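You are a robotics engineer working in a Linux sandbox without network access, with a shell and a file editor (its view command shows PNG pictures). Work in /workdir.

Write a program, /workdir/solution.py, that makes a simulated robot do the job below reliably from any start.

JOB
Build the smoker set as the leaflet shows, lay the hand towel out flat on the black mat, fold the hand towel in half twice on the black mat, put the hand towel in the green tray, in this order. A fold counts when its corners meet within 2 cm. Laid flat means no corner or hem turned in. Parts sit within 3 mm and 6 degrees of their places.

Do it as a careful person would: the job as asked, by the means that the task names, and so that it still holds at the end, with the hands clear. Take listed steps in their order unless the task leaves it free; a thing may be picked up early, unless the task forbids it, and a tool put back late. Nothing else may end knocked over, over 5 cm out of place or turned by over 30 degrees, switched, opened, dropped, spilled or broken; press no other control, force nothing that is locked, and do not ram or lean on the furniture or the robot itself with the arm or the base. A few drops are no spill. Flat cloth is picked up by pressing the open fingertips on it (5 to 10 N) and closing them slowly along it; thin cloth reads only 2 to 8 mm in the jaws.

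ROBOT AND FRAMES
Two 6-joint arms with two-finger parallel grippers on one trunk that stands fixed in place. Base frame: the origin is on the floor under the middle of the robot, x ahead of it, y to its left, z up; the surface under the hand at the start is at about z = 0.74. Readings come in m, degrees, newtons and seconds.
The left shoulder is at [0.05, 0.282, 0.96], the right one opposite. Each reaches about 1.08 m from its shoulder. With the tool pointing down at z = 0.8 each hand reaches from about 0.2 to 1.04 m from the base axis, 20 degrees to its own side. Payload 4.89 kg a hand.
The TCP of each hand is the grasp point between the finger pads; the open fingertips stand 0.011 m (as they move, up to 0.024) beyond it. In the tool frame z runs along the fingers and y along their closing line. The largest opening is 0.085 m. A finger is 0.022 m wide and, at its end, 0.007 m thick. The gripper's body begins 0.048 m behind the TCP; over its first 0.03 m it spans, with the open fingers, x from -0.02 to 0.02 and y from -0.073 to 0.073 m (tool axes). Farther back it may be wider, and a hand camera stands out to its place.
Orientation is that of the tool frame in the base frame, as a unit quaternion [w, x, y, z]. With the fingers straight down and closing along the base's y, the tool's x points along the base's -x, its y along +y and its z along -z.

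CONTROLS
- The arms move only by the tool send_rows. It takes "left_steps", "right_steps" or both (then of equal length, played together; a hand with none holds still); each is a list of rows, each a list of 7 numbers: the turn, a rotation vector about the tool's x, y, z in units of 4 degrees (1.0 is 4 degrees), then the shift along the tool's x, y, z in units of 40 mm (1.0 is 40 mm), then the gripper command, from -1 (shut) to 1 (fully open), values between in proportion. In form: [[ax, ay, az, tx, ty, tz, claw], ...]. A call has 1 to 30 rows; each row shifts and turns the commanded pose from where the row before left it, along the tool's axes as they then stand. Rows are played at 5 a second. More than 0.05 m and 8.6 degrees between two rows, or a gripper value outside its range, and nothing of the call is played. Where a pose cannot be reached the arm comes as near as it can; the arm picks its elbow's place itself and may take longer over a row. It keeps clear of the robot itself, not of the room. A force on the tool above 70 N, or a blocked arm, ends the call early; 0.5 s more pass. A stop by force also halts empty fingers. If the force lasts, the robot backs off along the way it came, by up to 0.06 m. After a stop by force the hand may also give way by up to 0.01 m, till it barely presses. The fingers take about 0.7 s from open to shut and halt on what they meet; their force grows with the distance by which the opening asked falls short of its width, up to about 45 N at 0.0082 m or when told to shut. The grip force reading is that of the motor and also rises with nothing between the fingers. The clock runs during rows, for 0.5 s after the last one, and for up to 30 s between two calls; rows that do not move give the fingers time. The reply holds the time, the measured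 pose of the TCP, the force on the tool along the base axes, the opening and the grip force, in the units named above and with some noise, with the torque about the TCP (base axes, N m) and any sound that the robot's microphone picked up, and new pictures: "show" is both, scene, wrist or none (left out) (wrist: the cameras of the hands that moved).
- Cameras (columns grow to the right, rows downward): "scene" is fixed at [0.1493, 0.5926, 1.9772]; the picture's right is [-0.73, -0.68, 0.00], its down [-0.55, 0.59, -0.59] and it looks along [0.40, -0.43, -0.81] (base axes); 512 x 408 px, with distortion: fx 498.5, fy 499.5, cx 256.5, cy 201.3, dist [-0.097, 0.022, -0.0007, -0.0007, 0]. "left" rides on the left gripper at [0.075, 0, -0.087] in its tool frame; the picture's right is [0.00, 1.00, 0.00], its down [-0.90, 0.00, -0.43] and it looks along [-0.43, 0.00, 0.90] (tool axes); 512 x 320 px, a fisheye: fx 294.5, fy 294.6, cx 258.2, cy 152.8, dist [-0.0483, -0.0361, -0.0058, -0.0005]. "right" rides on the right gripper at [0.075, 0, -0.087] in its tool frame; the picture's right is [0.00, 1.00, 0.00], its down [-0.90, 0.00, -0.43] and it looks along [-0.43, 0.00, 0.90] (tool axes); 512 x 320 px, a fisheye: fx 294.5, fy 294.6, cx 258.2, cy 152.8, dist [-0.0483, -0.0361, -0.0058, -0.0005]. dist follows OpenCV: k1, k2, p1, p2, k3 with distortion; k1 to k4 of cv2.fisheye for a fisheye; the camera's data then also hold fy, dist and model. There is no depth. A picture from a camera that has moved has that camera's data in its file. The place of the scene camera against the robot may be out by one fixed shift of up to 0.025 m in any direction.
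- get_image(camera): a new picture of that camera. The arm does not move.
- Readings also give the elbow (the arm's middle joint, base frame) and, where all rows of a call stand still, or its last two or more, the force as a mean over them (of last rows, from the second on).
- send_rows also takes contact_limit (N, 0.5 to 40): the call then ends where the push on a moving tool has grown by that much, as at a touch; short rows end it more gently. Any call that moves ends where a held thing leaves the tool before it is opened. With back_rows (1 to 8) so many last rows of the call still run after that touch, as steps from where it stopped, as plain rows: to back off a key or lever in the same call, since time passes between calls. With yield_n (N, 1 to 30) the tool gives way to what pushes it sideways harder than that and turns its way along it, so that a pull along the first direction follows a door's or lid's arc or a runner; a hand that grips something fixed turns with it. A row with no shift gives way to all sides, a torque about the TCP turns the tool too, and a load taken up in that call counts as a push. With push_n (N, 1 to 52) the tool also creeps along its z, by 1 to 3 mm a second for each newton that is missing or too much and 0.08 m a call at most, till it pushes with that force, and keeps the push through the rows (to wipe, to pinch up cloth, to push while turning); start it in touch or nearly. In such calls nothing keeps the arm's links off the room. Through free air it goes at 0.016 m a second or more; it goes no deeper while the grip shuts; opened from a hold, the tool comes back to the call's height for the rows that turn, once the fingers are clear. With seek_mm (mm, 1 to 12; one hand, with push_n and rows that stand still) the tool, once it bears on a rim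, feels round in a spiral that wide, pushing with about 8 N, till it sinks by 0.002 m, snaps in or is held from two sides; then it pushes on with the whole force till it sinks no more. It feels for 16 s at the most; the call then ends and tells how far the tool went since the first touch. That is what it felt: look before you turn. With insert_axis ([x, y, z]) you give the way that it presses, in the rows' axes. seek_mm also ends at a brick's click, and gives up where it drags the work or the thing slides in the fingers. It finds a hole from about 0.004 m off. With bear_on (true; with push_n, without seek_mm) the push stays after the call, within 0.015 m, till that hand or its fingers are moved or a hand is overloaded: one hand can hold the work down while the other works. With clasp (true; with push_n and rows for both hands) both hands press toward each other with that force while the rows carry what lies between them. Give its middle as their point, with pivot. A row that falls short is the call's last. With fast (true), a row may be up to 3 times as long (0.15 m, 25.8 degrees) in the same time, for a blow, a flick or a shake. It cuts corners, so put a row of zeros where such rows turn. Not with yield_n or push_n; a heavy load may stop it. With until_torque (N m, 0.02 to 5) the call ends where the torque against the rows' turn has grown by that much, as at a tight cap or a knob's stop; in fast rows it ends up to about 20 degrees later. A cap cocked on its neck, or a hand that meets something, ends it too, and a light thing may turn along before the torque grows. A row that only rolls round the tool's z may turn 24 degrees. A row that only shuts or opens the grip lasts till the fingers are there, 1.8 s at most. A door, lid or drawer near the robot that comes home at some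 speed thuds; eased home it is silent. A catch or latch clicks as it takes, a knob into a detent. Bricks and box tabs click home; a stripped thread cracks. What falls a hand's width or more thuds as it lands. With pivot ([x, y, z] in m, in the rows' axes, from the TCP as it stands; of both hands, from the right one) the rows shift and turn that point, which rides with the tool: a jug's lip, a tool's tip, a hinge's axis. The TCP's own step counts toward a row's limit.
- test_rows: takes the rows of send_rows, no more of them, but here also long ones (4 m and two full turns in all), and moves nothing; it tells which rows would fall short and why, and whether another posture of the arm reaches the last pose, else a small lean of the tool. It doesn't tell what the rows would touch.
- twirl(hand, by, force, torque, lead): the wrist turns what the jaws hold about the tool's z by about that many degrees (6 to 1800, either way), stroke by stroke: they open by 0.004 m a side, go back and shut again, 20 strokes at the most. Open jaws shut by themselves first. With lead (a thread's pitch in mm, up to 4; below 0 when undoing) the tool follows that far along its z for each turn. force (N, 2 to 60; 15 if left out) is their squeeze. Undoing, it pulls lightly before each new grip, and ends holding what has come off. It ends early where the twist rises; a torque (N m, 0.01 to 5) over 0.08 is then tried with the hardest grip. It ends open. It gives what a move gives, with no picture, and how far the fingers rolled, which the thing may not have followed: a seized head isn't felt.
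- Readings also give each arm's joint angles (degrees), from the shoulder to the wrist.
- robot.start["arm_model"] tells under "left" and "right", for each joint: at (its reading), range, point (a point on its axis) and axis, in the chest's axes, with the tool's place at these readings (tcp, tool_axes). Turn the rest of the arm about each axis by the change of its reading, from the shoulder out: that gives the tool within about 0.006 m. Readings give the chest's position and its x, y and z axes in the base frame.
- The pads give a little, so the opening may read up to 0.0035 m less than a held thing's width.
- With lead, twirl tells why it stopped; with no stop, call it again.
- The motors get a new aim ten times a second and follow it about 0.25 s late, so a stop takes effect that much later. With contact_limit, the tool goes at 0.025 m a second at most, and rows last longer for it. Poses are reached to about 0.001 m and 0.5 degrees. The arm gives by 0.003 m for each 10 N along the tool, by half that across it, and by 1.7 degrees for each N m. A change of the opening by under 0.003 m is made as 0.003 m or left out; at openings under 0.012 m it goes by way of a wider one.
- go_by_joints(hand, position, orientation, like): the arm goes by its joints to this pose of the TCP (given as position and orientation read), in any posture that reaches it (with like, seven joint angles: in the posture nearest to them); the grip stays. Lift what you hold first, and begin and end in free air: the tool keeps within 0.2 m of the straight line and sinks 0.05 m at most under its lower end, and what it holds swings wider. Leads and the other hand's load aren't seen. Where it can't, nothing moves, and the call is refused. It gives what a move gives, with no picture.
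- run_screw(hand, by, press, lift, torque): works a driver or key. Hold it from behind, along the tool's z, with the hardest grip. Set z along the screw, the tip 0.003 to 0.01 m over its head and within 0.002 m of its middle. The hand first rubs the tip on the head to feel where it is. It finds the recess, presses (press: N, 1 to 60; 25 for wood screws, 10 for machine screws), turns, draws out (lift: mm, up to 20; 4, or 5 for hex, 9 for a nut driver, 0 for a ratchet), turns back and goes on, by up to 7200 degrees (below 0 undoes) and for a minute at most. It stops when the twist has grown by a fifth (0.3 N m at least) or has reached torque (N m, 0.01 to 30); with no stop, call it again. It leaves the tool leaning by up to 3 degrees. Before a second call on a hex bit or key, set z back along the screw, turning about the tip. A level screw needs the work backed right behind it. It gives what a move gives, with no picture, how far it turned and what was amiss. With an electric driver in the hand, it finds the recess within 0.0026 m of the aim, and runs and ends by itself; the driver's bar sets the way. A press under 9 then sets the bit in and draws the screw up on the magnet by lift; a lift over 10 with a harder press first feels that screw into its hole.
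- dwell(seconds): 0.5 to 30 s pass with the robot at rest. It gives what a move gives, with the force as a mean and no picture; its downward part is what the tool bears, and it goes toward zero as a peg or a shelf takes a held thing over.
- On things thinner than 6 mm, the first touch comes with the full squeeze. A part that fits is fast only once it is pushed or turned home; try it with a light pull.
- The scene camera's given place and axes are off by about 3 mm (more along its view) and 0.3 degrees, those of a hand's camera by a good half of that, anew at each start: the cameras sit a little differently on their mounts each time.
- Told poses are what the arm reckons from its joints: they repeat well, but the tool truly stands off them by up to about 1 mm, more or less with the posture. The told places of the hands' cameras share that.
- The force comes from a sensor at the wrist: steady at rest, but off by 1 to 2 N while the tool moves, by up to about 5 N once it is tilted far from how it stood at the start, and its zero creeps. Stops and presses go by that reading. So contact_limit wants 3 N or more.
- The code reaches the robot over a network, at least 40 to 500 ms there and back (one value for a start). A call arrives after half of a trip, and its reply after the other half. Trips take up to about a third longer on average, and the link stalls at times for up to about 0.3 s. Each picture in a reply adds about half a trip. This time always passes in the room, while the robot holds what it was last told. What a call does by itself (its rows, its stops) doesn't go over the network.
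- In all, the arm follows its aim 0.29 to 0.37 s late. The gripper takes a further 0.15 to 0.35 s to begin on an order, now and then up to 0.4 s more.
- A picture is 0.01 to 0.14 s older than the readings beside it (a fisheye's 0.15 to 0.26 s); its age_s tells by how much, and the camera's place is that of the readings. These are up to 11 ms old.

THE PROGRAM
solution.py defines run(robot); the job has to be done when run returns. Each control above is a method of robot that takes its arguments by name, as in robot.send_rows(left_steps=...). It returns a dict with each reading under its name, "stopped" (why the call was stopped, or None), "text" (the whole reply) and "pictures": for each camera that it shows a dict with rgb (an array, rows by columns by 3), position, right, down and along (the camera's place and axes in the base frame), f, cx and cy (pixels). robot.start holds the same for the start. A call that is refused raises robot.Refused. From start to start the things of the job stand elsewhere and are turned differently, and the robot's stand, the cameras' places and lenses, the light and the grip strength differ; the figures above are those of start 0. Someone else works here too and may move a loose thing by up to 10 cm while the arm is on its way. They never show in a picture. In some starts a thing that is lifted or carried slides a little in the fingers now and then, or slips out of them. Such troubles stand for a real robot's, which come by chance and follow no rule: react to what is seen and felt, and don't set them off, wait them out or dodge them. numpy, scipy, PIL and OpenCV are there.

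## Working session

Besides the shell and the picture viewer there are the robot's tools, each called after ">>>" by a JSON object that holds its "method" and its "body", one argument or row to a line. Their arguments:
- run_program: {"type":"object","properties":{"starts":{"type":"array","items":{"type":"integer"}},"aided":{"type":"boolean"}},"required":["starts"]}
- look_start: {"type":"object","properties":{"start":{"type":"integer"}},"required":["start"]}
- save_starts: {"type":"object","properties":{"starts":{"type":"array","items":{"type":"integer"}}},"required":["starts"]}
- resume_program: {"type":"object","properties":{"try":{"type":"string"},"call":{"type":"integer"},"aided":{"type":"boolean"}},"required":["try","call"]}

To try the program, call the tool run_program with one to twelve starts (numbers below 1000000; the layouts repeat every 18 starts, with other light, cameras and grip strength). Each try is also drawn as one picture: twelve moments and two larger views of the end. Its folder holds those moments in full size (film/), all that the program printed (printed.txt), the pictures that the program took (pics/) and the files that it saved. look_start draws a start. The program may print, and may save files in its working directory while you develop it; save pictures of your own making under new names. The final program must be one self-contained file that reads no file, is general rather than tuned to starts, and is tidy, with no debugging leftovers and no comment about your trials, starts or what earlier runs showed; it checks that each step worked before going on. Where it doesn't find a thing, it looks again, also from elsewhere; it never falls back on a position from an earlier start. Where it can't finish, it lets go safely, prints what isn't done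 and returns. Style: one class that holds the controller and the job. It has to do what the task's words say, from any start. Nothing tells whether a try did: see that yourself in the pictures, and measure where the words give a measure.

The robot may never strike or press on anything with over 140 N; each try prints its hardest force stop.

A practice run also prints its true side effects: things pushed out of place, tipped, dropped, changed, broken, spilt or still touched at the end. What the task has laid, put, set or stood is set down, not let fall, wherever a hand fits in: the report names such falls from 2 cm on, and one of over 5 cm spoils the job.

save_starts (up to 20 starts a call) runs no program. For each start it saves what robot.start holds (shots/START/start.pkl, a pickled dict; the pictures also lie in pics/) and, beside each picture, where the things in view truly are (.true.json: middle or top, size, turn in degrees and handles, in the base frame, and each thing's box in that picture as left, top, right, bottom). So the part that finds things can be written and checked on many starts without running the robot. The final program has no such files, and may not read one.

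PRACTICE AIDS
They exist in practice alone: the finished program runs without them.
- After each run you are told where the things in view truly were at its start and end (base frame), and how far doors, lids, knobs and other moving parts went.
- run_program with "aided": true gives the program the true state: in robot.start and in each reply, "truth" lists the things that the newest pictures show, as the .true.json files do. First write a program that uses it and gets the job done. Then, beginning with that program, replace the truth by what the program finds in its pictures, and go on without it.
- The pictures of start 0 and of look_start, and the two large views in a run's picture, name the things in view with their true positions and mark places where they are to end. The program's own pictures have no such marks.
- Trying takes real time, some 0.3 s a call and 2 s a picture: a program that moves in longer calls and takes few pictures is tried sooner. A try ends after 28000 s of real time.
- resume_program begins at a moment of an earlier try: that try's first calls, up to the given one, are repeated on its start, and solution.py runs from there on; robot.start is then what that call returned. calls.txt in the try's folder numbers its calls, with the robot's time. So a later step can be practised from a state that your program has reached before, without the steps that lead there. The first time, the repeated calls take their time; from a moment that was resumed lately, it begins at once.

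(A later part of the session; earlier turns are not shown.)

```bash
cd /workdir && ls runs | tail -30 && cat runs/018_start154/log.txt | grep -v "^ROWS" | tail -60
```

```text
016_start2
016_start3
016_start5
016_start6
016_start8
016_start9
017_start128
017_start129
017_start131
017_start132
017_start134
017_start135
017_start136
017_start137
017_start140
017_start141
017_start142
017_start143
018_start135
018_start144
018_start145
018_start146
018_start147
018_start148
018_start149
018_start150
018_start151
018_start152
018_start153
018_start154
MEASURE tin pic [58, 59] True [0.5907, -0.2468, 0.74, 0.0] moved [-0.4, 3.8, 0.0] 0.50 TRUE ([0.59, -0.246], 0.74, -22.0, 0)
 #160 t 445.2 25  r [0.62, -0.1954, 0.8238] F[-0.3, -0.1, -0.5] g0.0847   rt5
 #161 pic right
 #162 t 450.9 21  r [0.5319, -0.2473, 0.8232] F[0.0, -0.3, 0.0] g0.0847   rt5
 #163 pic right
 #164 t 456.7 22  r [0.6207, -0.2978, 0.8237] F[-0.1, 0.0, -0.4] g0.0847   rt6
 #165 pic right
TIN 62 -22.0 TRUE ([0.59, -0.246], 0.74, -22.0, 0)
PLAN tin [(-162, 0.0), (-149, 0.0)]
 #166 t 464.9 30  r [0.5958, -0.2566, 0.8274] F[0.0, -0.5, -1.2] g0.0661   rt8
 #167 t 467.8 10  r [0.5897, -0.2473, 0.8172] F[-0.2, -0.4, -0.3] g0.0626   rt3
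 #168 pic right
MEASURE tin pic [63] True [0.5916, -0.2481, 0.74, -22.0] moved [0.9, -1.3, 0.0] 0.58 TRUE ([0.59, -0.246], 0.74, -22.0, 0)
 #169 t 470.4 6 {'contact_limit': 5} r [0.5914, -0.2469, 0.79] F[0.2, -0.4, -0.4] g0.0626   rt2
 #170 t 473.0 8  r [0.5905, -0.2463, 0.791] F[-0.4, -0.6, 2.3] g0.0423   rt3
 #171 t 480.2 30  r [0.8328, -0.3774, 0.9683] F[-0.4, 0.0, -1.3] g0.0423   rt10
 #172 t 481.9 4  r [0.8453, -0.3839, 0.9368] F[-0.4, -0.2, -0.6] g0.0423   rt3
 #173 pic right
MEASURE board pic [64] True [0.765, -0.3711, 0.74, 170.725] moved [-0.3, 0.9, 0.0] 0.55 TRUE ([0.765, -0.371], 0.74, -8.0, 0)
 #174 t 488.8 27 {'contact_limit': 4} r [0.8456, -0.3847, 0.8093] F[0.0, -0.2, -0.1] g0.0423   rt9
 #175 t 491.1 8 {'contact_limit': 4} r [0.8452, -0.3839, 0.7994] F[0.0, -0.2, 0.4] g0.0423 stopped in row 8 (right hand): the force on the tool changed by as much as was asked; the   rt4
DEPTH tin [0.0, 0.0] 0.4 7.0 [0.0, -0.2, 0.4] [0.04, 0.03, 0.02]
 #176 t 493.9 7  r [0.8452, -0.3839, 0.7994] F[0.2, -0.2, -0.4] g0.056   rt4
 #177 t 495.6 4  r [0.8451, -0.3842, 0.8298] F[0.0, 0.3, -1.5] g0.056   rt2
 #178 t 498.0 7  r [0.8289, -0.3904, 0.8998] F[0.0, 0.1, -0.8] g0.0851   rt2
 #179 pic right
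 #180 t 505.3 29  r [0.8618, -0.3775, 0.9001] F[-0.6, -0.2, 0.0] g0.0851   rt7
 #181 pic right
MEASURE board pic [65, 66] True [0.7654, -0.3718, 0.74, 171.1375] moved [0.1, 0.1, 0.0] 0.27 TRUE ([0.765, -0.371], 0.74, -8.0, 0)
MEASURE tin pic [65, 66] True [0.845, -0.3842, 0.748, -8.6] moved [-0.4, -0.1, 0.0] 0.56 TRUE ([0.845, -0.383], 0.748, -9.0, 0)
SITS tin [-0.47, 0.14, 0.0] 0.26
PLAN dish [(-20, 0.0), (-9, 0.0)]
 #182 t 513.0 30  r [0.5559, -0.4773, 0.8446] F[0.3, -0.5, -0.3] g0.0851   rt8
 #183 pic right
 #184 t 519.9 27  r [0.6094, -0.4682, 0.8434] F[0.2, -0.2, 0.0] g0.0851   rt7
 #185 pic right
MEASURE dish pic [67, 68] True [0.5824, -0.472, 0.74, 0.0] moved [-0.4, 0.2, 0.0] 0.65 TRUE ([0.582, -0.471], 0.74, 29.0, 0)
PLAN dish [(-20, 0.0), (-9, 0.0)]
 #186 t 523.1 8  r [0.5827, -0.4715, 0.7975] F[-0.2, -0.3, -0.3] g0.0672   rt3
 #187 pic right
MEASURE dish pic [69] True [0.5833, -0.472, 0.74, 0.0] moved [0.9, 0.0, 0.0] 0.59 TRUE ([0.582, -0.471], 0.74, 29.0, 0)
 #188 t 525.5 5 {'contact_limit': 5} r [0.5823, -0.4724, 0.7779] F[0.3, 0.0, 0.4] g0.0672   rt3
 #189 t 528.1 8  r [0.5828, -0.4717, 0.7772] F[-0.3, 0.5, 2.7] g0.0497   rt3
 #190 t 532.9 19  r [0.685, -0.3586, 0.8246] F[-0.4, -0.7, -0.8] g0.0497   rt7
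 #191 pic right
MEASURE board pic [70] True [0.7652, -0.3723, 0.74, 170.9875] moved [-0.1, -0.5, 0.0] 0.29 TRUE ([0.765, -0.371], 0.74, -8.0, 0)
 #192 t 535.7 7 {'contact_limit': 4} r [0.6855, -0.3598, 0.7967] F[-0.2, -0.3, -0.9] g0.0497   rt4
 #193 t 538.2 9 {'contact_limit': 4} r [0.6856, -0.3594, 0.7855] F[0.1, 0.1, 0.0] g0.0497 stopped in row 8 (right hand): the force on the tool changed by as much as was asked; the   rt4
DEPTH dish [0.0, 0.0] 0.3 7.0 [0.1, 0.1, 0.0] [-0.02, 0.04, 0.02]
 #194 t 541.0 7  r [0.6856, -0.3594, 0.7855] F[-0.4, 0.2, -0.6] g0.0619   rt4
 #195 t 542.5 3  r [0.6855, -0.3598, 0.8095] F[-0.2, -0.5, -1.2] g0.0619   rt1
 #196 t 548.7 26  r [0.66, -0.3684, 0.8516] F[0.2, -1.0, -0.6] g0.0833   rt6
 #197 pic right
 #198 t 555.6 27  r [0.6945, -0.3562, 0.9102] F[-0.6, -0.4, -1.1] g0.0833   rt6
 #199 pic right
MEASURE board pic [71, 72] True [0.7657, -0.3727, 0.74, 171.25] moved [0.3, -0.9, 0.0] 0.33 TRUE ([0.765, -0.371], 0.74, -8.0, 0)
MEASURE dish pic [71, 72] True [0.6858, -0.3602, 0.748, -8.8625] moved [0.5, -0.9, 0.0] 0.62 TRUE ([0.685, -0.359], 0.748, 40.0, 0)
SITS dish [0.25, 0.16, 0.0] -0.11
BUILT 555.6
 #200 t 559.1 10  r [0.4998, -0.4199, 1.04] F[-0.2, -0.1, -0.7] g0.0833   rt2
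```

```bash
cd /workdir && cat src/00_head.py src/10_motion.py
```

```text
"""Builds the smoker set, then spreads the hand towel, folds it twice and puts it in the tray."""
import functools
import itertools

import cv2
import numpy as np
from scipy import ndimage
from scipy.optimize import least_squares
from scipy.spatial.transform import Rotation

STEPS = ("build the smoker set", "lay the hand towel out flat", "fold it in half twice", "put it folded in the green tray")
HANDS = ("left", "right")
SIDE = {"left": 1, "right": -1}
OTHER = {"left": "right", "right": "left"}
UP = np.array([0.0, 0.0, 1.0])
FINGERS_DOWN = np.diag([-1.0, 1.0, -1.0])
CAMERA_AT = np.array([0.075, 0.0, -0.087])
OPEN = 0.085
UPPER_ARM, FOREARM = 0.425, 0.392
FULL_STRETCH = 0.809
FULL_ROLL = 168
TABLE = 0.74

MAT = np.array([0.336, 0.356])
MAT_THICKNESS = 0.002
TRAY = np.array([0.195, 0.195])
TRAY_HEIGHT = 0.02
TRAY_WALL = 0.005
TRAY_FLOOR = 0.002
TOWEL = 0.277
FOLD_TOLERANCE = 0.02
CORNER_GRIP = 0.025
STAND_HEIGHT = 0.27
STAND_LEAN = 27
BOARD = np.array([0.236, 0.09])
BOARD_TOP = 0.015
RECESS_SPACING = 0.0811
RECESSES = ((-RECESS_SPACING, 0.02225), (0.0, 0.0305), (RECESS_SPACING, 0.02225))
RECESS_FLOOR = 0.008
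STONE = 0.024
STONE_DROP = 0.0195
TIN_PLAIN_SIDE = 133

# A bite on a hem: how far the inner fingertip stands on the cloth, how far the outer one stands off it, how much of
# the closing is left to the outer one, and by how many degrees the hand leans so that the outer one scrapes the mat.
LAY_BITE = (0.03, 0.006, 0.0, 0)
FOLD_BITE = (0.042, 0.007, 1.0, 5)
# How far apart the corners may be seen in each attempt at folding; the last two settle for a worse fold and report it.
FOLD_LIMITS = (*np.linspace(0.018, 0.0195, 14), 0.023, 0.03)

# The parts in the leaflet's order. "rims" and "feet" are circles (radius, height) that show all round, and on the
# camera's side only. The fingertips go down to the height "tips", where the part is "width" across. A part's foot
# ends at the height "seat" over the foot of the thing that it goes "on". One that isn't round has a "period" of turn.
PARTS = {
    "coaster": dict(radius=0.0295, height=0.016, width=0.059, tips=0.0105, on="board", seat=RECESS_FLOOR,
                    rims=((0.0293, 0.016), (0.0267, 0.016)), feet=((0.029, 0.0005),)),
    "glass": dict(radius=0.031, height=0.08, width=0.061, tips=0.055, on="coaster", seat=0.004,
                  rims=((0.0313, 0.08), (0.0285, 0.08)), feet=()),
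    "stone": dict(radius=0.017, height=STONE, width=STONE, tips=0.0185, on="glass", seat=0.012, period=90),
    "top": dict(radius=0.036, height=0.038, width=0.045, tips=0.022, on="glass", seat=0.072,
                rims=((0.0134, 0.037), (0.0223, 0.038), (0.036, 0.017)), feet=((0.0365, 0.0085),)),
    "basket": dict(radius=0.0165, height=0.023, width=0.032, tips=0.014, on="top", seat=0.026,
                   rims=((0.0168, 0.023), (0.0145, 0.023)), feet=((0.012, 0.0005),)),
    "lid": dict(radius=0.0225, height=0.034, width=0.044, tips=0.005, on="top", seat=0.038,
                rims=((0.022, 0.018), (0.009, 0.0315)), feet=((0.0225, 0.0005),)),
    "tin": dict(radius=0.022, height=0.047, width=0.043, tips=0.028, on="board", seat=RECESS_FLOOR, period=360,
                rims=((0.0211, 0.047),), feet=((0.0204, 0.0005), (0.021, 0.038))),
    "dish": dict(radius=0.025, height=0.028, width=0.049, tips=0.016, on="board", seat=RECESS_FLOOR,
                 rims=((0.0226, 0.0275), (0.0249, 0.027)), feet=((0.0206, 0.0005),)),
}
# The round parts, should one fall over: its outline as (radius, height) from the foot up, and the tilts at which it
# lies on a level top. Any of them may also stand, or lean on the board.
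PROFILES = {
    "coaster": ((0.0293, 0), (0.0293, 0.016)),
    "glass": ((0.0245, 0), (0.0313, 0.08)),
    "top": ((0.0275, 0), (0.0275, 0.008), (0.0365, 0.008), (0.0365, 0.018), (0.0223, 0.018), (0.0223, 0.038)),
    "basket": ((0.0115, 0), (0.0115, 0.0112), (0.0157, 0.0112), (0.0157, 0.023)),
    "lid": ((0.0225, 0), (0.0225, 0.02), (0.009, 0.02), (0.009, 0.034)),
    "tin": ((0.0205, 0), (0.0213, 0.047)),
    "dish": ((0.0206, 0), (0.025, 0.028)),
}
RESTING_TILTS = {"coaster": (90, 180), "glass": (85, 180), "top": (42, 90, 125, 180), "basket": (46, 69, 90, 180),
                 "lid": (90, 134, 180), "tin": (89, 180), "dish": (81, 155, 180)}
LEANING_TILTS = (16, 34)
SEARCH_ORDER = ("board", "glass", "top", "dish", "coaster", "tin", "basket", "lid", "stone")


def unit(vector):
    return np.asarray(vector, float) / (np.linalg.norm(vector, axis=-1, keepdims=True) + 1e-12)


def heading(degrees):
    return np.array([np.cos(np.radians(degrees)), np.sin(np.radians(degrees))])


def bearing(vector):
    return np.degrees(np.arctan2(vector[1], vector[0]))


def wrap(degrees, period=360.0):
    return (degrees + period / 2) % period - period / 2


def at(xy, z):
    """Points with the given plan positions and height."""
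    xy = np.asarray(xy, float)[..., :2]
    return np.concatenate([xy, np.broadcast_to(np.asarray(z, float)[..., None], xy.shape[:-1] + (1,))], -1)


def turn(axis, degrees):
    return Rotation.from_rotvec(unit(axis) * np.radians(degrees)).as_matrix()


def axes(yaw):
    """Rows: the plan directions ahead and to the left of a frame turned by yaw."""
    return np.array([heading(yaw), heading(yaw + 90)])


def downward(yaw=0.0, lean=0.0, toward=0.0):
    """Tool axes with the fingers down, turned by yaw, their tips leaning toward a bearing."""
    return turn(at(heading(toward - 90), 0), lean) @ turn(UP, yaw) @ FINGERS_DOWN


def tip_length(gap):
    """How far the fingertips stand beyond the TCP at an opening."""
    return np.sqrt(0.0575 ** 2 - (gap / 2 - 0.0055) ** 2) - 0.033


def project(picture, points):
    offset = np.asarray(points, float) - picture["position"]
    x, y, z = (offset @ np.asarray(picture[name]) for name in ("right", "down", "along"))
    k = picture["dist"]
    radius = np.hypot(x, y) + 1e-12
    angle = np.minimum(np.arctan2(radius, z), 1.25)
    if picture["model"] == "fisheye":
        a2 = angle ** 2
        scale = angle * (1 + a2 * (k[0] + a2 * (k[1] + a2 * (k[2] + a2 * k[3])))) / radius
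    else:
        slope = np.tan(np.minimum(angle, 0.95))
        scale = slope * (1 + slope ** 2 * (k[0] + slope ** 2 * (k[1] + slope ** 2 * k[4]))) / radius
    return np.stack([picture["f"] * x * scale + picture["cx"], picture["fy"] * y * scale + picture["cy"]], -1)


def sample(image, pixels):
    """Image values at pixel positions of any shape; zero outside the image."""
    flat = np.asarray(pixels, np.float32).reshape(-1, 2)
    count = len(flat)
    table = np.zeros((-(-count // 1024) * 1024, 2), np.float32)
    table[:count] = flat
    values = cv2.remap(image, table.reshape(-1, 1024, 2), None, cv2.INTER_LINEAR)
    return values.reshape((-1,) + image.shape[2:])[:count].reshape(pixels.shape[:-1] + image.shape[2:])


def plan_grid(centre, half, pitch, yaw=0.0):
    """Plan positions of a raster round a centre; its rows run ahead, its columns to the left."""
    ahead, left = (np.arange(-round(h / pitch), round(h / pitch) + 1) * pitch for h in np.broadcast_to(half, 2))
    return np.asarray(centre)[:2] + np.stack(np.meshgrid(ahead, left, indexing="ij"), -1) @ axes(yaw)


def within(points, centre, yaw, size, margin=0.0):
    """Whether plan points lie in a rectangle."""
    local = (np.asarray(points)[..., :2] - centre) @ axes(yaw).T
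    return np.all(np.abs(local) <= np.asarray(size) / 2 + margin, -1)


def span_of(points):
    """The greatest distance between any two of some points."""
    points = np.asarray(points)
    return np.linalg.norm(points[:, None] - points, axis=-1).max()


def disc(radius):
    size = 2 * int(round(radius)) + 1
    return cv2.getStructuringElement(cv2.MORPH_ELLIPSE, (size, size))


def rectangle_edges(size, z, count=14, part=0.9):
    """Edge samples along the sides of a level rectangle: each a point, a tangent and the side it shows to."""
    edges = np.zeros((4, count, 3, 3))
    for side, (axis, sign) in zip(edges, itertools.product((0, 1), (-1, 1))):
        side[:, 0, axis] = sign * size[axis] / 2
        side[:, 0, 1 - axis] = np.linspace(-part, part, count) * size[1 - axis] / 2
        side[:, 0, 2] = z
        side[:, 1, 1 - axis] = 1
    return edges.reshape(-1, 3, 3)


def circle_edges(radius, z, centre=(0.0, 0.0), foot=False, count=36):
    """Edge samples round a level circle; a foot shows only to its outside."""
    radial = heading(np.arange(count) * 360 / count).T
    return np.stack([at(radial * radius + centre, z), at(radial[:, ::-1] * [-1, 1], 0), at(radial * foot, 0)], 1)


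def edges_of(name):
    """The edge samples of the board or a part, from the middle of its foot."""
    if name == "board":
        return np.concatenate([rectangle_edges(BOARD, BOARD_TOP)]
                              + [circle_edges(radius, BOARD_TOP, (along, 0)) for along, radius in RECESSES])
    if name == "stone":
        top, foot = (rectangle_edges((STONE - 0.0005,) * 2, z, 9, 0.75) for z in (STONE - 0.0005, 0.0005))
        foot[:, 2, :2] = np.sign(foot[:, 0, :2]) * (1 - foot[:, 1, :2])
        return np.concatenate([top, foot])
    return np.concatenate([circle_edges(*rim) for rim in PARTS[name]["rims"]]
                          + [circle_edges(*foot, foot=True) for foot in PARTS[name]["feet"]])


def radius_at(name, heights):
    radii, levels = np.transpose(PROFILES[name])
    return np.interp(heights, levels, radii, left=0, right=0)


def outline_from(name, eye):
    """The edge samples that a round part shows to an eye; both are in the part's own frame."""
    edges = [circle_edges(radius, z, count=int(1000 * radius)) for radius, z in PROFILES[name]]
    heights = np.arange(0.002, PARTS[name]["height"], 0.006)
    for swing in np.array([-1, 1]) * np.degrees(np.arccos(min(1, PARTS[name]["radius"] / np.hypot(*eye[:2])))):
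        side = at(np.outer(radius_at(name, heights), heading(bearing(eye) + swing)), heights)
        edges.append(np.stack([side, UP + 0 * side, 0 * side], 1))
    edges = np.concatenate(edges)
    rays = edges[:, 0] + unit(eye - edges[:, 0]) * np.arange(0.002, 0.04, 0.002)[:, None, None]
    return edges[np.all(np.linalg.norm(rays[..., :2], axis=-1) > radius_at(name, rays[..., 2]) - 0.0005, 0)]


def resting_foot(name, ground, axis):
    """Where the middle of a round part's foot is when the part rests over a point with its axis that way."""
    lift = max(radius * np.hypot(*axis[:2]) - z * axis[2] for radius, z in PROFILES[name])
    return ground + at(-axis * PARTS[name]["height"] / 2, lift)


def height_of(name):
    return {"tray": TRAY_HEIGHT, "board": BOARD_TOP}.get(name) or PARTS[name]["height"]


def finger_points(gap):
    """Points on the outside of the fingers, in the tool frame."""
    tip = tip_length(gap)
    levels = [(tip, 0.011, gap / 2), (tip, 0.011, gap / 2 + 0.007), (tip - 0.015, 0.011, gap / 2 + 0.009),
              (tip - 0.03, 0.012, gap / 2 + 0.018), (tip - 0.045, 0.016, gap / 2 + 0.031),
              (-0.05, 0.02, gap / 2 + 0.032)]
    return np.array([(sx * x, sy * y, z) for z, x, y in levels for sx in (-1, 0, 1) for sy in (-1, 1)])


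def hand_points(gap):
    """Points on the outside of a hand and its camera, in the tool frame."""
    knuckles = list(itertools.product((-0.02, 0.02), (-0.073, -0.035, 0, 0.035, 0.073), (-0.05, -0.08)))
    body = [circle_edges(radius, z, count=24)[:, 0] for radius, z in ((0.054, -0.08), (0.054, -0.14), (0.054, -0.2), (0.06, -0.26))]
    camera = CAMERA_AT + list(itertools.product((-0.022, 0.022), (-0.022, 0, 0.022), (-0.022, 0.022)))
    return np.concatenate([finger_points(gap), knuckles, *body, camera])


class Job:
    """Controls the two arms and does the whole job."""

    def __init__(self, robot):
        self.robot = robot
        self.state = robot.start
        self.gap = {hand: OPEN for hand in HANDS}
        self.mount = {hand: np.zeros(3) for hand in HANDS}
        self.wood_tint = {}
        self.table = TABLE
        self.mat = self.mat_yaw = None
        self.table_near = self.table_left = None
        self.places = {}
        self.seated = []
        self.load = np.zeros((0, 3))
        self.stands = None
        self.landings = [[np.array([-0.008, 0.005])], [np.zeros(2)]]
        self.left_to_do = STEPS
        self.random = np.random.default_rng(0)

    # ------------------------------------------------------------------ moving

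    def pose(self, hand):
        w, x, y, z = self.state[hand + "_orientation"]
        return np.array(self.state[hand + "_position"]), Rotation.from_quat([x, y, z, w]).as_matrix()

    def opening(self, hand):
        return self.state[hand + "_finger_gap"]

    @staticmethod
    def shoulder(hand):
        return np.array([0.06, 0.42 * SIDE[hand], 0.96])

    def wrist(self, hand, position, frame):
        """The three wrist joints, from the tool's side on, and the level direction across the arm's plane."""
        last = position - 0.242 * frame[:, 2]
        out = last - self.shoulder(hand)
        swing = bearing(out) + SIDE[hand] * np.degrees(np.arcsin(min(1, 0.133 / np.hypot(*out[:2]))))
        across = at(heading(swing + 90), 0)
        middle = last - 0.1 * unit(np.cross(frame[:, 2], across))
        return last, middle, middle + 0.133 * SIDE[hand] * across, across

    def posture(self, hand, position, frame):
        """For a pose of the tool, how far upper arm and forearm must stretch, and the last joint's angle."""
        *_, first, across = self.wrist(hand, position, frame)
        return np.linalg.norm(first - self.shoulder(hand)), bearing((across @ frame[:, 1], -across @ frame[:, 0]))

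    def arm_balls(self, hand, position, frame, *_):
        """Balls (x, y, z, radius) that cover an arm and its hand."""
        last, middle, first, across = self.wrist(hand, position, frame)
        shoulder, inward = self.shoulder(hand), -0.138 * SIDE[hand] * across
        stretch, line = np.linalg.norm(first - shoulder), unit(first - shoulder)
        along = min(UPPER_ARM, (UPPER_ARM ** 2 - FOREARM ** 2 + stretch ** 2) / (2 * stretch))
        elbow = shoulder + along * line + np.sqrt(UPPER_ARM ** 2 - along ** 2) * np.cross(line, across)
        tool = position + np.array([(0, 0, 0), (0, 0, -0.08), (0, 0.05, -0.05), (0, -0.05, -0.05), CAMERA_AT]) @ frame.T
        links = ((shoulder + inward, elbow + inward, 0.066), (elbow + inward, elbow, 0.06), (elbow, first, 0.045),
                 (first - inward / 7, middle, 0.045), (middle, last, 0.045), (last - 0.02 * frame[:, 2], tool[1], 0.05),
                 (tool[2], tool[3], 0.025), (tool[0], tool[1], 0.02), (tool[4], tool[1], 0.03))
        return np.concatenate([np.linspace([*start, radius], [*end, radius], 9) for start, end, radius in links])

    def arms_apart(self, poses):
        """The least distance between the arms, with the hands at {hand: (position, axes)} or where they are."""
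        left, right = (self.arm_balls(hand, *(poses.get(hand) or self.pose(hand))) for hand in HANDS)
        return (np.linalg.norm(left[:, None, :3] - right[:, :3], axis=-1) - left[:, None, 3] - right[:, 3]).min()

    def room_along(self, ways):
        return min(self.arms_apart(dict(zip(ways, poses))) for poses in zip(*ways.values()))

    def reaches(self, hand, position, frame, *_):
        """Whether the arm gets to a pose with some bend left in its elbow and some turn in its wrist."""
        stretch, roll = self.posture(hand, position, frame)
        return stretch < FULL_STRETCH and abs(roll) < FULL_ROLL

    def within_reach(self, hand, point, frame, beyond=0.0):
        """The pose with a point so far along the fingers, leaned outward and rolled back as little as the arm needs."""
        outward = at(heading(bearing(point - self.shoulder(hand)) - 90), 0)
        for lean in range(0, 62, 2):
            leaned = turn(outward, lean) @ frame
            position = point - beyond * leaned[:, 2]
            stretch, roll = self.posture(hand, position, leaned)
            if stretch < FULL_STRETCH:
                break
        return position, leaned @ turn(UP, roll - np.clip(roll, -FULL_ROLL, FULL_ROLL))

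    def turning(self, hand, start, goal):
        """The tilt and the roll from one pose to another; the roll goes the way round that the wrist's range allows."""
        relative = start[1].T @ goal[1]
        tilt = Rotation.align_vectors([relative[:, 2]], [UP])[0]
        roll = bearing(tilt.inv().apply(relative[:, 0]))
        expected = self.posture(hand, *start[:2])[1] - self.posture(hand, *goal[:2])[1]
        return tilt.as_rotvec(), expected + wrap(roll - expected)

    def waypoints(self, legs, step, starts=None):
        """One (position, axes, gap) a row for each hand that the legs name."""
        hands = [hand for hand in HANDS if any(hand in leg for leg in legs)]
        now = {hand: (*(starts[hand] if starts else self.pose(hand)), self.gap[hand]) for hand in hands}
        ways = {hand: [] for hand in hands}
        for leg in legs:
            goal, turns, count = {}, {}, leg.get("rows", 1)
            for hand, old in now.items():
                asked = (*leg.get(hand, ()), None, None, None)
                goal[hand] = tuple(o if a is None else a for o, a in zip(old, asked))
                tilt, roll = turns[hand] = self.turning(hand, old, goal[hand])
                count = max(count, np.linalg.norm(goal[hand][0] - old[0]) / leg.get("step", step),
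                            np.hypot(np.degrees(np.linalg.norm(tilt)), roll) / 8)
            count = int(np.ceil(count - 1e-6))
            for hand, old in now.items():
                tilt, roll = turns[hand]
                for part in np.arange(1, count + 1) / count:
                    ways[hand].append((old[0] + (goal[hand][0] - old[0]) * part,
                                       old[1] @ Rotation.from_rotvec(tilt * part).as_matrix() @ turn(UP, roll * part),
                                       old[2] + (goal[hand][2] - old[2]) * part))
            now = goal
        return ways

    @staticmethod
    def rows(start, way):
        rows = []
        for (position, frame, *_), (ahead, turned, gap) in zip([start] + way, way):
            spin = np.degrees(Rotation.from_matrix(frame.T @ turned).as_rotvec()) / 4
            shift = frame.T @ (ahead - position) / 0.04
            rows.append([float(v) for v in (*spin, *shift, np.clip(2 * gap / OPEN - 1, -1, 1))])
        return rows

    def move(self, *legs, step=0.04, **options):
        """Plays legs, each {hand: (position, axes, gap)} with None for 'as it is'. True if the hands got there."""
        ways = self.waypoints(legs, step)
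        if self.room_along(ways) < min(0.025, self.arms_apart({}) - 0.002):
            return False
        rows = {hand: self.rows(self.pose(hand), way) for hand, way in ways.items()}
        count = len(next(iter(ways.values())))
        for first in range(0, count, 30):
            steps = {hand + "_steps": rows[hand][first:first + 30] for hand in ways}
            self.state = self.robot.send_rows(**steps, **options)
            aims = {hand: way[:first + 30][-1] for hand, way in ways.items()}
            self.gap.update({hand: aim[2] for hand, aim in aims.items()})
            if self.state["stopped"] or any(np.linalg.norm(aim[0] - self.pose(hand)[0]) > 0.025 for hand, aim in aims.items()):
                return False
        return True

    def travel(self, goals, height=0.24, step=0.04, rests=1):
        """Takes hands to {hand: (position, axes, gap)}: up, across at the least clear level over a height, and down."""
        for level in self.table + np.arange(height, 0.38, 0.015):
            rise, cross = {}, {}
            for hand, (position, frame, *gap) in goals.items():
                start, held = self.pose(hand)
                rise[hand] = self.within_reach(hand, at(start, max(start[2], level)), held)
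                cross[hand] = (*self.within_reach(hand, at(position, max(position[2], level)), frame), *gap)
            ways = self.waypoints([cross], 0.02, rise).values()
            if all(self.hand_clearance(*pose) > 0.012 for way in ways for pose in way):
                break
        return self.move(rise, cross, goals, {"rows": rests}, step=step)

    @staticmethod
    def yaw_of(frame):
        """The turn of a downward tool about the vertical."""
        upright = Rotation.align_vectors([-UP], [frame[:, 2]])[0].as_matrix() @ frame
        return bearing(-upright[:, 0])

    def rest(self, *hands):
        """Parks hands high at their own sides, out of the other's way."""
        goals = {hand: (np.array([0.5, SIDE[hand] * max(0.42, SIDE[hand] * self.mat[1] + 0.4), self.table + 0.3]),
                        downward(), OPEN) for hand in hands}
        goals = {hand: goal for hand, goal in goals.items() if np.linalg.norm(goal[0] - self.pose(hand)[0]) > 0.02}
        if goals and not self.travel(goals):
            for hand in [*goals, *goals]:
                self.travel({hand: goals[hand]})

    def approach(self, goals, height, rests=1):
        """Travels with empty hands; if that fails, goes again by way of the parking places."""
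        if self.travel(goals, height, rests=rests):
            return True
        self.rest(*HANDS)
        return self.travel(goals, height, rests=rests)
```

```bash
cd /workdir && cat src/30_parts.py
```

```text
    # ------------------------------------------------------------------ finding the board and the parts

    def ground(self, name, place):
        """The height of a loose thing's foot: on the board, in a recess, on the table, on the mat, or half on each."""
        if name in PARTS and "board" in self.places and self.beside(place, "board") < 0:
            board, foot = self.places["board"], PROFILES[name][0][0] if name in PROFILES else PARTS[name]["radius"]
            sunk = any(span_of([place[:2], board[:2] + along * heading(board[3])]) + foot < radius + 0.003
                       for along, radius in RECESSES)
            return board[2] + (RECESS_FLOOR if sunk else BOARD_TOP)
        inside = -(np.abs(self.in_mat_frame(place)) - MAT / 2).max()
        reach = BOARD[0] / 2 if name == "board" else 0.7 * PARTS[name]["radius"]
        if inside < -reach:
            return self.table
        return self.table + MAT_THICKNESS * min(1.0, reach / max(reach - inside, 1e-6))

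    def top_of(self, name):
        return self.places[name][:3] + height_of(name) * UP

    def board_overlap(self):
        """The way along the board that leads off the mat, and how far the board must go that way to be clear of it."""
        board = self.places["board"]
        away = heading(self.mat_yaw - 90 + wrap(board[3] - self.mat_yaw + 90, 180))
        outline = board[:2] + rectangle_edges(BOARD, 0, part=1)[:, 0, :2] @ axes(board[3])
        return away, next(shift for shift in np.arange(0, 0.8, 0.002)
                          if not within(outline + shift * away, self.mat, self.mat_yaw, MAT).any())

    def seat_of(self, name):
        """Where a part's foot belongs, as (x, y, z, yaw); the tin goes to the robot's right, the dish to its left."""
        board = self.places["board"]
        along = {"tin": 1, "dish": -1}.get(name, 0) * RECESS_SPACING
        yaw = wrap(board[3] + 90, 180) - 90
        under = board if PARTS[name]["on"] == "board" else self.seat_of(PARTS[name]["on"])
        return np.array([*(board[:2] + along * heading(yaw)), under[2] + PARTS[name]["seat"], yaw])

    def follow_board(self):
        """Takes the parts that are in their seats to be there, wherever the board now is."""
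        for name in self.seated:
            self.places[name] = self.seat_of(name)

    def least_score(self, name):
        """The edge score that shows a thing to be there; the board's recesses show less once they are filled."""
        return 0.19 if name == "board" and self.seated else 0.3

    def find_things(self, pictures, names):
        """Searches the table for the board or loose parts, the most distinct first, and notes those it finds."""
        grid = plan_grid(self.on_mat(0.06, -0.33), (0.3, 0.47), 0.0015)
        fields = functools.lru_cache(None)(lambda z: self.edge_field(pictures, grid, self.table + z))
        for name in [*names, *(self.seated if "board" in names else ())]:
            self.places.pop(name, None)
        for base, name in itertools.product((0, RECESS_FLOOR, BOARD_TOP), SEARCH_ORDER):
            if name not in names or name in self.places or (base and "board" not in self.places):
                continue
            edges, period = edges_of(name), {"board": 180, "stone": 90}.get(name, 0)
            yaws = np.arange(0, period, 3.0 if name == "board" else 10.0) if period else [0.0]
            poses = [pose + [0, 0, base, 0]
                     for pose in self.likely_poses(lambda z: fields(round(z + base, 4)), grid, edges, yaws, 16)]
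            fits = [self.fit_outline(pictures, edges, pose, (0.001, 0.001, 0, 1.5 * bool(period)), 3, 2) for pose in poses
                    if self.on_table(pose) and abs(self.ground(name, pose) - pose[2]) < 0.005
                    and self.clearance(pose[None, :3], ["board"] if base else []) > 0.008]
            pose, score = max(fits, key=lambda fit: fit[1], default=(None, 0))
            if score > self.least_score(name) + 0.03:
                self.places[name] = np.array([*pose[:2], self.ground(name, pose), pose[3]])
                if name == "board":
                    self.follow_board()

    def search(self, names):
        """Looks over the parts' side of the table for things that aren't where they were. Returns the pictures."""
        taken = []
        for near, far in ((-0.09, 0.11), (-0.02, 0.18)):
            spots = ((near, -0.04), (near, -0.27), (near, -0.5), (far, -0.5), (far, -0.27), (far - 0.06, -0.06))
            pictures = [self.look({"right": self.view_pose("right", at(self.on_mat(*spot), self.table), 0.36)})[0]
                        for spot in spots]
            self.find_things(pictures, names)
            taken += pictures
            if all(name in self.places for name in names):
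                break
        return taken

    def visible_edges(self, name, pictures):
        """The edge samples of a thing that no part hides from any of the cameras."""
        edges, place = edges_of(name), self.places[name]
        points = place[:3] + edges[:, 0] @ turn(UP, place[3]).T
        hidden = np.zeros(len(edges), bool)
        for picture, other in itertools.product(pictures, PARTS.keys() & self.places.keys() - {name}):
            if (name, other) != ("stone", "glass"):
                rays = points + (picture["position"] - points) * np.linspace(0.01, 0.8, 40)[:, None, None]
                level = (rays[..., 2] > self.places[other][2]) & (rays[..., 2] < self.top_of(other)[2])
                hidden |= (level & (self.beside(rays, other) < 0) & (points[:, 2] < self.top_of(other)[2] - 0.003)).any(0)
        return edges[~hidden] if hidden.mean() < 0.8 else edges

    def measure(self, name, pictures, span=5):
        """Fits a thing closely round the place it is thought to have. True, and the place noted, if it is there."""
        steps = np.array((0.0012, 0.0012, 0, {"board": 0.6, "stone": 3}.get(name, 0)))
        fits = []
        for picture in pictures:
            edges = self.visible_edges(name, [picture])
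            place = self.fit_outline([picture], edges, self.places[name], steps, 1, span)[0]
            fits.append(self.fit_outline([picture], edges, place, steps / 2, 3, 2))
        places = np.array([place for place, score in fits if score > self.least_score(name)])
        if not len(places) or np.ptp(places[:, :2], axis=0).max() > 0.006:
            return False
        self.places[name] = places.mean(0)
        return True

    def stands_level(self, name, pictures):
        """Whether pictures from two sides agree that a measured part is upright; some show stronger edges than others."""
        score = self.outline_score(pictures, self.visible_edges(name, pictures), self.places[name][None])[0]
        return name == "stone" or score > {"lid": 0.29, "tin": 0.45}.get(name, 0.4)

    def look_round(self, name, yaw):
        """Pictures of a part from opposite sides, so that errors in the camera's place cancel."""
        first = self.close_look(self.top_of(name), wrap(yaw, 180) - 180 * np.sign(wrap(yaw, 180) + 1e-6))
        return [first, self.close_look(self.top_of(name), wrap(self.yaw_of(first["tool"][1]) + 180))]

    def calibrate(self):
        """Looks at the board with the wrist turned three ways and corrects the right camera's place on its hand."""
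        frames, fits = [], []
        for yaw in (-60, 20, 100):
            picture = self.close_look(self.top_of("board"), yaw, 0.2)
            if not self.measure("board", [picture], 6):
                return False
            frames.append(picture["tool"][1])
            fits.append(self.fit_outline([picture], self.visible_edges("board", [picture]), self.places["board"],
                                         (5e-4, 5e-4, 1e-3, 0.2), 4, 2)[0])
        height = self.places["board"][2]
        system = np.concatenate([np.c_[np.eye(3)[:, :2], -frame] for frame in frames] + [0.05 * np.eye(5)[2:]])
        values = np.concatenate([fit[:3] - height * UP for fit in fits] + [np.zeros(3)])
        solution = np.linalg.lstsq(system, values, rcond=None)[0]
        if np.abs(system @ solution - values).max() > 0.002:
            return False
        self.mount["right"] += solution[2:]
        self.places["board"] = np.array([*solution[:2], height, np.median([fit[3] for fit in fits])])
        self.follow_board()
        return True

    def locate_board(self):
        """Makes sure of the board's place, searching for it if need be."""
        for _ in range(4):
            if "board" in self.places and self.calibrate():
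                return
            self.search(["board", *(name for name in PARTS if name not in self.seated)])
        raise RuntimeError("the slate board was not found")

    def read_tin(self):
        """Looks at the tin's side from all round and notes its turn; its plain red side is its back."""
        place = self.places["tin"]
        radial = heading(np.arange(360.0)).T
        side = at(np.broadcast_to(place[:2] + 0.0207 * radial, (5, 360, 2)), place[2] + np.linspace(0.018, 0.026, 5)[:, None])
        redness, weight = np.zeros((2, 360))
        for yaw in (-120, 0, 120):
            picture = self.close_look(place[:3] + 0.022 * UP, yaw, 0.2, 42)
            pixels, sight = project(picture, side), picture["position"] - side
            rays = side + sight * np.linspace(0.1, 0.8, 15)[:, None, None, None]
            free = np.all([(self.beside(rays, name) > 0) | (rays[..., 2] > self.top_of(name)[2]) for name in self.seated], (0, 1))
            facing = np.clip((unit(sight)[..., :2] * radial).sum(-1) - 0.1, 0, 1) ** 2
            facing *= free & (sample(picture["clear"], pixels) > 0.99)
            colour = np.log(sample(picture["colour"], pixels) + 4)
            redness += (facing * np.clip((colour[..., 0] - colour[..., 1] - 0.62) / 0.3, -1, 1)).sum(0)
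            weight += facing.sum(0)
        plain = ndimage.uniform_filter1d(redness / (weight + 0.02), TIN_PLAIN_SIDE, mode="wrap")
        place[3] = wrap(ndimage.gaussian_filter1d(plain, 3, mode="wrap").argmax() - 90.0)

    # ------------------------------------------------------------------ building the smoker set

    @staticmethod
    def grip_position(name, place, frame):
        """Where the TCP is when the fingers hold a part that stands at a place."""
        part = PARTS[name]
        tips = place[:3] + (part["tips"] + 0.011 * abs(frame[2, 0])) * UP
        return tips - tip_length(part["width"]) * frame[:, 2]

    def grips_round(self, name, place, lean, gap, skip):
        """For every ten degrees round a part at a place, the tool's axes and the room that they leave."""
        frames = [downward(yaw, lean, yaw) for yaw in place[3] + np.arange(0, 360, 10)]
        rooms = np.full(len(frames), -1.0)
        for index, frame in enumerate(frames):
            position = self.grip_position(name, place, frame)
            if self.reaches("right", position, frame) and self.reaches("right", position + 0.02 * UP, frame):
                room = min(self.hand_clearance(position + rise * UP, frame, gap, skip) for rise in (0, 0.025, 0.05))
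                rooms[index] = min(room, 0.02) - abs(self.posture("right", position, frame)[1]) / 100000
        return frames, rooms

    def plan_grip(self, name, goal):
        """The tool's axes for taking a part and for setting it down: with room, turning it right, leaning least."""
        width, ends = PARTS[name]["width"], (self.places[name], goal)
        tower = [] if name in ("tin", "dish") else self.seated
        skips = [[name, "board", *tower] if self.beside(end, "board") < 0 else [name] for end in ends]
        tens = np.arange(0, 360, 10)
        unturned = np.abs(wrap(tens[:, None] - tens, PARTS[name].get("period", 10)))
        plans = []
        for lean in (0, 6, -6, 12, -12, 18, 24, 30):
            takes, take_rooms = self.grips_round(name, ends[0], lean, min(width + 0.018, OPEN), skips[0])
            leaves, leave_rooms = self.grips_round(name, ends[1], lean, width + 0.012, skips[1])
            if name == "stone":
                take_rooms[tens % 90 > 0] = -1
            room = np.minimum.outer(take_rooms, leave_rooms)
            worth = np.where(room > 0.003, 0.5, 0) + room + 0.1 * np.add.outer(take_rooms, leave_rooms) - unturned / 1000
            pair = np.unravel_index(worth.argmax(), worth.shape)
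            plans.append((worth[pair], room[pair], takes[pair[0]], leaves[pair[1]]))
            if room[pair] > 0.003 and unturned[pair] == 0:
                break
        _, room, *frames = max(plans, key=lambda plan: plan[0])
        return frames if room > -0.004 else None

    def take(self, name, frame):
        """Grips a part. Returns its foot and axes in the tool frame, or None."""
        part, place = PARTS[name], self.places[name]
        position, gap = self.grip_position(name, place, frame), min(part["width"] + 0.018, OPEN)
        above = position + (part["height"] - part["tips"] + 0.008) * UP
        if not self.travel({"right": (*self.within_reach("right", above, frame), gap)}, above[2] - self.table + 0.01, rests=2):
            return None
        there = self.measure(name, [self.snap("right")], 3) and np.linalg.norm(self.places[name][:2] - place[:2]) < 0.003
        self.places[name] = place
        if not there:
            return None
        if self.move({"right": (position, frame)}, step=0.005, contact_limit=5):
            self.move({"right": (position, frame, 0.0), "rows": 4}, {"rows": 4})
        if not self.holds(name):
            self.move({"right": (None, None, gap), "rows": 3}, {"rows": 4}, {"right": (above + 0.02 * UP,)}, step=0.015)
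            return None
        position, frame = self.pose("right")
        del self.places[name]
        return frame.T @ (place[:3] - position) * [1, 0, 1], frame.T @ turn(UP, self.yaw_of(frame))

    def holds(self, name):
        return self.gap["right"] == 0 and abs(self.opening("right") - PARTS[name]["width"]) < 0.0045

    @staticmethod
    def holding(grip, point, yaw):
        """The right hand's pose with the foot of what it holds at a point."""
        foot, upright = grip
        frame = turn(UP, yaw) @ upright.T
        return point[:3] - frame @ foot, frame

    def carry(self, name, grip, place, yaw):
        """Takes a held part to above a place, as low over all things as it may be if it slides in the fingers."""
        part, (foot, upright) = PARTS[name], grip
        headroom = max(0.012, part["height"] - part["tips"] + 0.004)
        rings = [circle_edges(part["radius"] * size, 0.008 - headroom, count=12)[:, 0] for size in (0.4, 1)]
        self.load = foot + np.concatenate(rings) @ upright.T
        start, held = self.pose("right")
        goal, frame = self.holding(grip, at(place, self.table + headroom), yaw)
        start = (at(start, goal[2]), held, 0.0)
        way = [start] + self.waypoints([{"right": (goal, frame)}], 0.015, {"right": start})["right"]
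        rises = [next((rise for rise in np.arange(0, 0.25, 0.004)
                       if self.hand_clearance(position + rise * UP, frame, part["width"]) > 0.0079), 0.25)
                 for position, frame, _ in way]
        self.load = self.load[:0]
        levels = ndimage.maximum_filter1d(rises, 5)
        levels[0] = max(levels[0], self.pose("right")[0][2] + 0.012 - goal[2])
        legs = [{"right": self.within_reach("right", position + level * UP, frame)}
                for (position, frame, _), level in zip(way, levels)]
        return (self.move({**legs[0], "step": 0.008}, {"rows": 1}, *legs[1:], {"rows": 2}, step=0.02)
                and self.holds(name))

    def slide_of(self, name, grip):
        """How far the camera shows a held part to have slid down between the fingers."""
        picture = self.snap("right")
        (position, frame), (foot, upright) = picture["tool"], grip
        slides = np.arange(-0.002, PARTS[name]["height"] - PARTS[name]["tips"], 0.0005)
        feet = position + (foot - slides[:, None] * upright[:, 2]) @ frame.T
        places = feet[:, None] + np.linspace(-0.002, 0.002, 9)[:, None] * frame[:, 0]
        scores = self.edge_score([picture], edges_of(name), places, frame @ upright).max(1)
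        self.note("SLIDE", name, slides[scores.argmax()] * 1000, scores.max(), scores[slides < 0.002].max())
        return slides[scores.argmax()] if scores.max() > max(0.3, scores[slides < 0.002].max() + 0.12) else 0.0

    def lower(self, name, grip, place, yaw, rim):
        """Lowers a held part past a rim of some height until it stands at a place. True if it got down there."""
        asides, shorts = [np.zeros(2)] + [0.0013 * heading(angle) for angle in range(0, 360, 90)], []
        for aside in asides:
            high, low = ({"right": self.holding(grip, place[:3] + at(aside, rise), yaw)} for rise in (rim + 0.004, -0.005))
            if self.move(high, {"rows": 1}, step=0.005, contact_limit=4):
                self.move(low, step=0.002, contact_limit=4)
            if not self.holds(name):
                return False
            position, frame = self.pose("right")
            short = (position + frame @ grip[0])[2] - place[2]
            self.note("DEPTH", name, aside, short * 1000, rim * 1000, self.state["right_wrist_force"], self.state["right_wrist_torque"])
            if short < 0.003 or short - self.slide_of(name, grip) < 0.003:
                return True
            self.move({"right": (position + 0.004 * UP,)})
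            shorts.append(short)
            if len(shorts) == 5:
                deepest = 90 * np.argmin(shorts[1:])
                asides += [0.0026 * heading(deepest + swing) for swing in (0, 50, -50)]
        return False

    def lower_stone(self, grip, place, yaw):
        """Lowers the stone as deep into the glass as the fingers fit. True if it got there."""
        position, frame = self.holding(grip, place[:3] + STONE_DROP * UP, yaw)
        self.move({"right": (position + 0.05 * UP, frame)}, {"rows": 1}, {"right": (position, frame)}, step=0.004, contact_limit=4)
        return self.pose("right")[0][2] < position[2] + 0.004

    def release(self, name, deep=False):
        """Opens the fingers a little and draws them up off a part; deep in the glass they narrow again first."""
        part = PARTS[name]
        gap, (position, frame) = part["width"] + (0.0045 if deep else 0.013), self.pose("right")
        for rise in np.arange(0, 0.01, 0.002):
            self.move({"right": (position + rise * UP,)}, {"right": (None, None, gap)}, {"rows": 5})
            if self.opening("right") < gap - 0.002:
                self.move({"rows": 4, "right": ()})
            if deep:
                self.move({"right": (None, None, 0.019)}, {"rows": 5})
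            if not deep or self.opening("right") < 0.022:
                break
        rise = 0.045 if deep else part["height"] - part["tips"] + 0.012
        self.move({"right": self.within_reach("right", position + rise * UP, frame)}, step=0.008)

    def set_down(self, name, grip, place, yaw):
        """Stands a held part at a free place and lets it go."""
        if self.holds(name) and self.carry(name, grip, place, yaw):
            self.lower(name, grip, place, yaw, 0.0)
        if self.holds(name):
            self.places[name] = place
        self.release(name)

    def set_in(self, name, grip, yaw):
        """Sets a held part in its seat or, failing that, down on the mat. True if it went to its seat."""
        seat = self.seat_of(name)
        rim = self.top_of("basket" if name == "lid" else PARTS[name]["on"])[2] - seat[2]
        arrived = self.carry(name, grip, seat, yaw)
        board = self.places["board"]
        if arrived and self.measure("board", [self.snap("right")], 3):
            moved = self.places["board"] - board
            if np.linalg.norm(moved[:2]) < 0.0025 and abs(moved[3]) < 1.5:
                self.places["board"] = board
                if self.lower_stone(grip, seat, yaw) if name == "stone" else self.lower(name, grip, seat, yaw, rim):
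                    self.places[name] = seat
                    self.release(name, name == "stone")
                    return True
        self.set_down(name, grip, self.open_place(name), yaw)
        return False

    def sits_right(self, name, tolerance):
        """Looks at a part in its seat from two sides. True if it is there and in the middle of its seat."""
        pictures = self.look_round("glass" if name == "stone" else name, self.places["board"][3])
        in_recess = PARTS[name]["on"] == "board"
        if in_recess:
            self.measure("board", pictures, 2)
        if not self.measure(name, pictures, 6) or in_recess and not self.stands_level(name, pictures):
            del self.places[name]
            return False
        error = self.places[name] - self.seat_of(name)
        self.note("SITS", name, error[:3] * 1000, wrap(error[3], PARTS[name].get("period", 1)))
        return name == "stone" or self.stands_level(name, pictures) and np.linalg.norm(error[:2]) < tolerance

    def note(self, *_):
        pass

    def locate_part(self, name, goal):
        """Makes sure of a loose part's place, searching for it and standing it up if need be."""
        pictures = []
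        for _ in range(14):
            foot = axis = None
            if name in self.places:
                frames = self.plan_grip(name, goal)
                close = self.look_round(name, self.yaw_of(frames[0]) if frames else 0.0)
                if self.measure(name, close) and self.stands_level(name, close):
                    foot, axis = self.right_way_round(name, close, self.places[name][:3], UP)
                    if axis[2] > 0:
                        return
                del self.places[name]
            if foot is None and pictures and name in PROFILES:
                foot, axis = self.find_fallen(name, pictures)
            if foot is None:
                pictures = self.search([other for other in PARTS if other not in self.seated])
            elif axis[2] > 0.987:
                self.places[name] = np.array([*foot, 0.0])
                return
            else:
                self.turn_over(name, foot, axis)
                pictures = []
        raise RuntimeError(f"the {name} was not found standing on the table")

    def pick_up(self, name, goal):
        """Grips a part so that it can be set down at a goal. Returns the grip or None, and the hand's yaw there."""
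        frames = self.plan_grip(name, goal)
        if frames is None:
            raise RuntimeError(f"there is no room to handle the {name}")
        return self.take(name, frames[0]), self.yaw_of(frames[1])

    def place_part(self, name):
        """Finds a part, takes it and sets it in its place, until it is seen to sit there."""
        known = False
        for attempt in range(12):
            if not known:
                self.locate_part(name, self.seat_of(name))
                if name == "tin":
                    self.read_tin()
            grip, yaw = self.pick_up(name, self.seat_of(name))
            known = grip is not None and self.set_in(name, grip, yaw)
            if grip is not None and not known:
                self.locate_board()
                seat = self.seat_of(name)
                known = span_of([self.places.get(name, seat)[:3], seat[:3]]) < 0.004
                if known:
                    self.places[name] = seat
            if known and self.sits_right(name, 0.0022 + 0.00007 * attempt):
                self.seated.append(name)
                return
            known = known and name in self.places
        raise RuntimeError(f"the {name} could not be set in its place")

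    def free_place(self, name, near, room):
        """A level place for a part, near a point, with some room round it, and out of the board's way off the mat."""
        away, overlap = self.board_overlap()
        spots = plan_grid(self.on_mat(0, -0.22), (0.14, 0.34), 0.02, self.mat_yaw).reshape(-1, 2)
        spots = spots[within(spots, self.mat, self.mat_yaw, MAT, -0.04) | ~within(spots, self.mat, self.mat_yaw, MAT, 0.04)]

        def worth(spot):
            free = min(self.clearance(at([spot], self.table), [name]), self.beside(spot - overlap * away, "board"))
            return min(free, room) - 0.1 * np.linalg.norm(spot - near[:2])

        spot = max(spots, key=worth)
        return np.array([*spot, self.ground(name, spot), 0.0])

    def open_place(self, name):
        """A place about the middle of the mat where the hand can get at a part from all sides."""
        return self.free_place(name, self.on_mat(-0.02, -0.03), 0.14)

    def move_aside(self, name):
        goal = self.free_place(name, self.places[name], 0.07)
        self.locate_part(name, goal)
        grip, yaw = self.pick_up(name, goal)
        if grip is not None:
            self.set_down(name, grip, goal, yaw)
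        self.locate_part(name, goal)

    def clear_mat(self):
        """Pushes the board off the mat, if it lies on it, with the fingertips against its end; parts make way first."""
        for _ in range(10):
            board, (away, distance) = self.places["board"], self.board_overlap()
            if distance < 0.005:
                return
            frame, gap = downward(bearing(away)), 0.05
            start = at(board[:2] - away * (BOARD[0] / 2 + 0.021), self.table + 0.006 + tip_length(gap))
            moving = np.concatenate([start + hand_points(gap) @ frame.T,
                                     at(board[:2] + rectangle_edges(BOARD, 0, part=1)[:, 0, :2] @ axes(board[3]), self.table)])
            swept = moving + np.linspace(0, distance + 0.014, 12)[:, None, None] * at(away, 0)
            in_the_way = [name for name in PARTS if name in self.places and name not in self.seated
                          and np.any((self.beside(swept, name) < 0.01) & (swept[..., 2] < self.top_of(name)[2] + 0.01))]
            if in_the_way:
                self.move_aside(in_the_way[0])
                continue
            self.travel({"right": (start + 0.04 * UP, frame, gap)}, 0.2)
            if self.move({"right": (start,)}, step=0.005, contact_limit=5):
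                self.move({"right": (start + at(away, 0) * (distance + 0.014),)}, step=0.004, contact_limit=20)
            end = self.pose("right")[0]
            self.move({"right": (end - at(away, 0) * 0.012,)}, {"right": (end + at(-0.012 * away, 0.04),)}, step=0.012)
            board[:2] += away * max(0, (end - start)[:2] @ away - 0.01)
            board[2] = self.ground("board", board)
            self.follow_board()
            self.locate_board()
        raise RuntimeError("the board could not be moved off the mat")

    def build_smoker(self):
        self.rest("left")
        self.locate_board()
        self.clear_mat()
        for name in PARTS:
            self.place_part(name)
        self.clear_mat()
```

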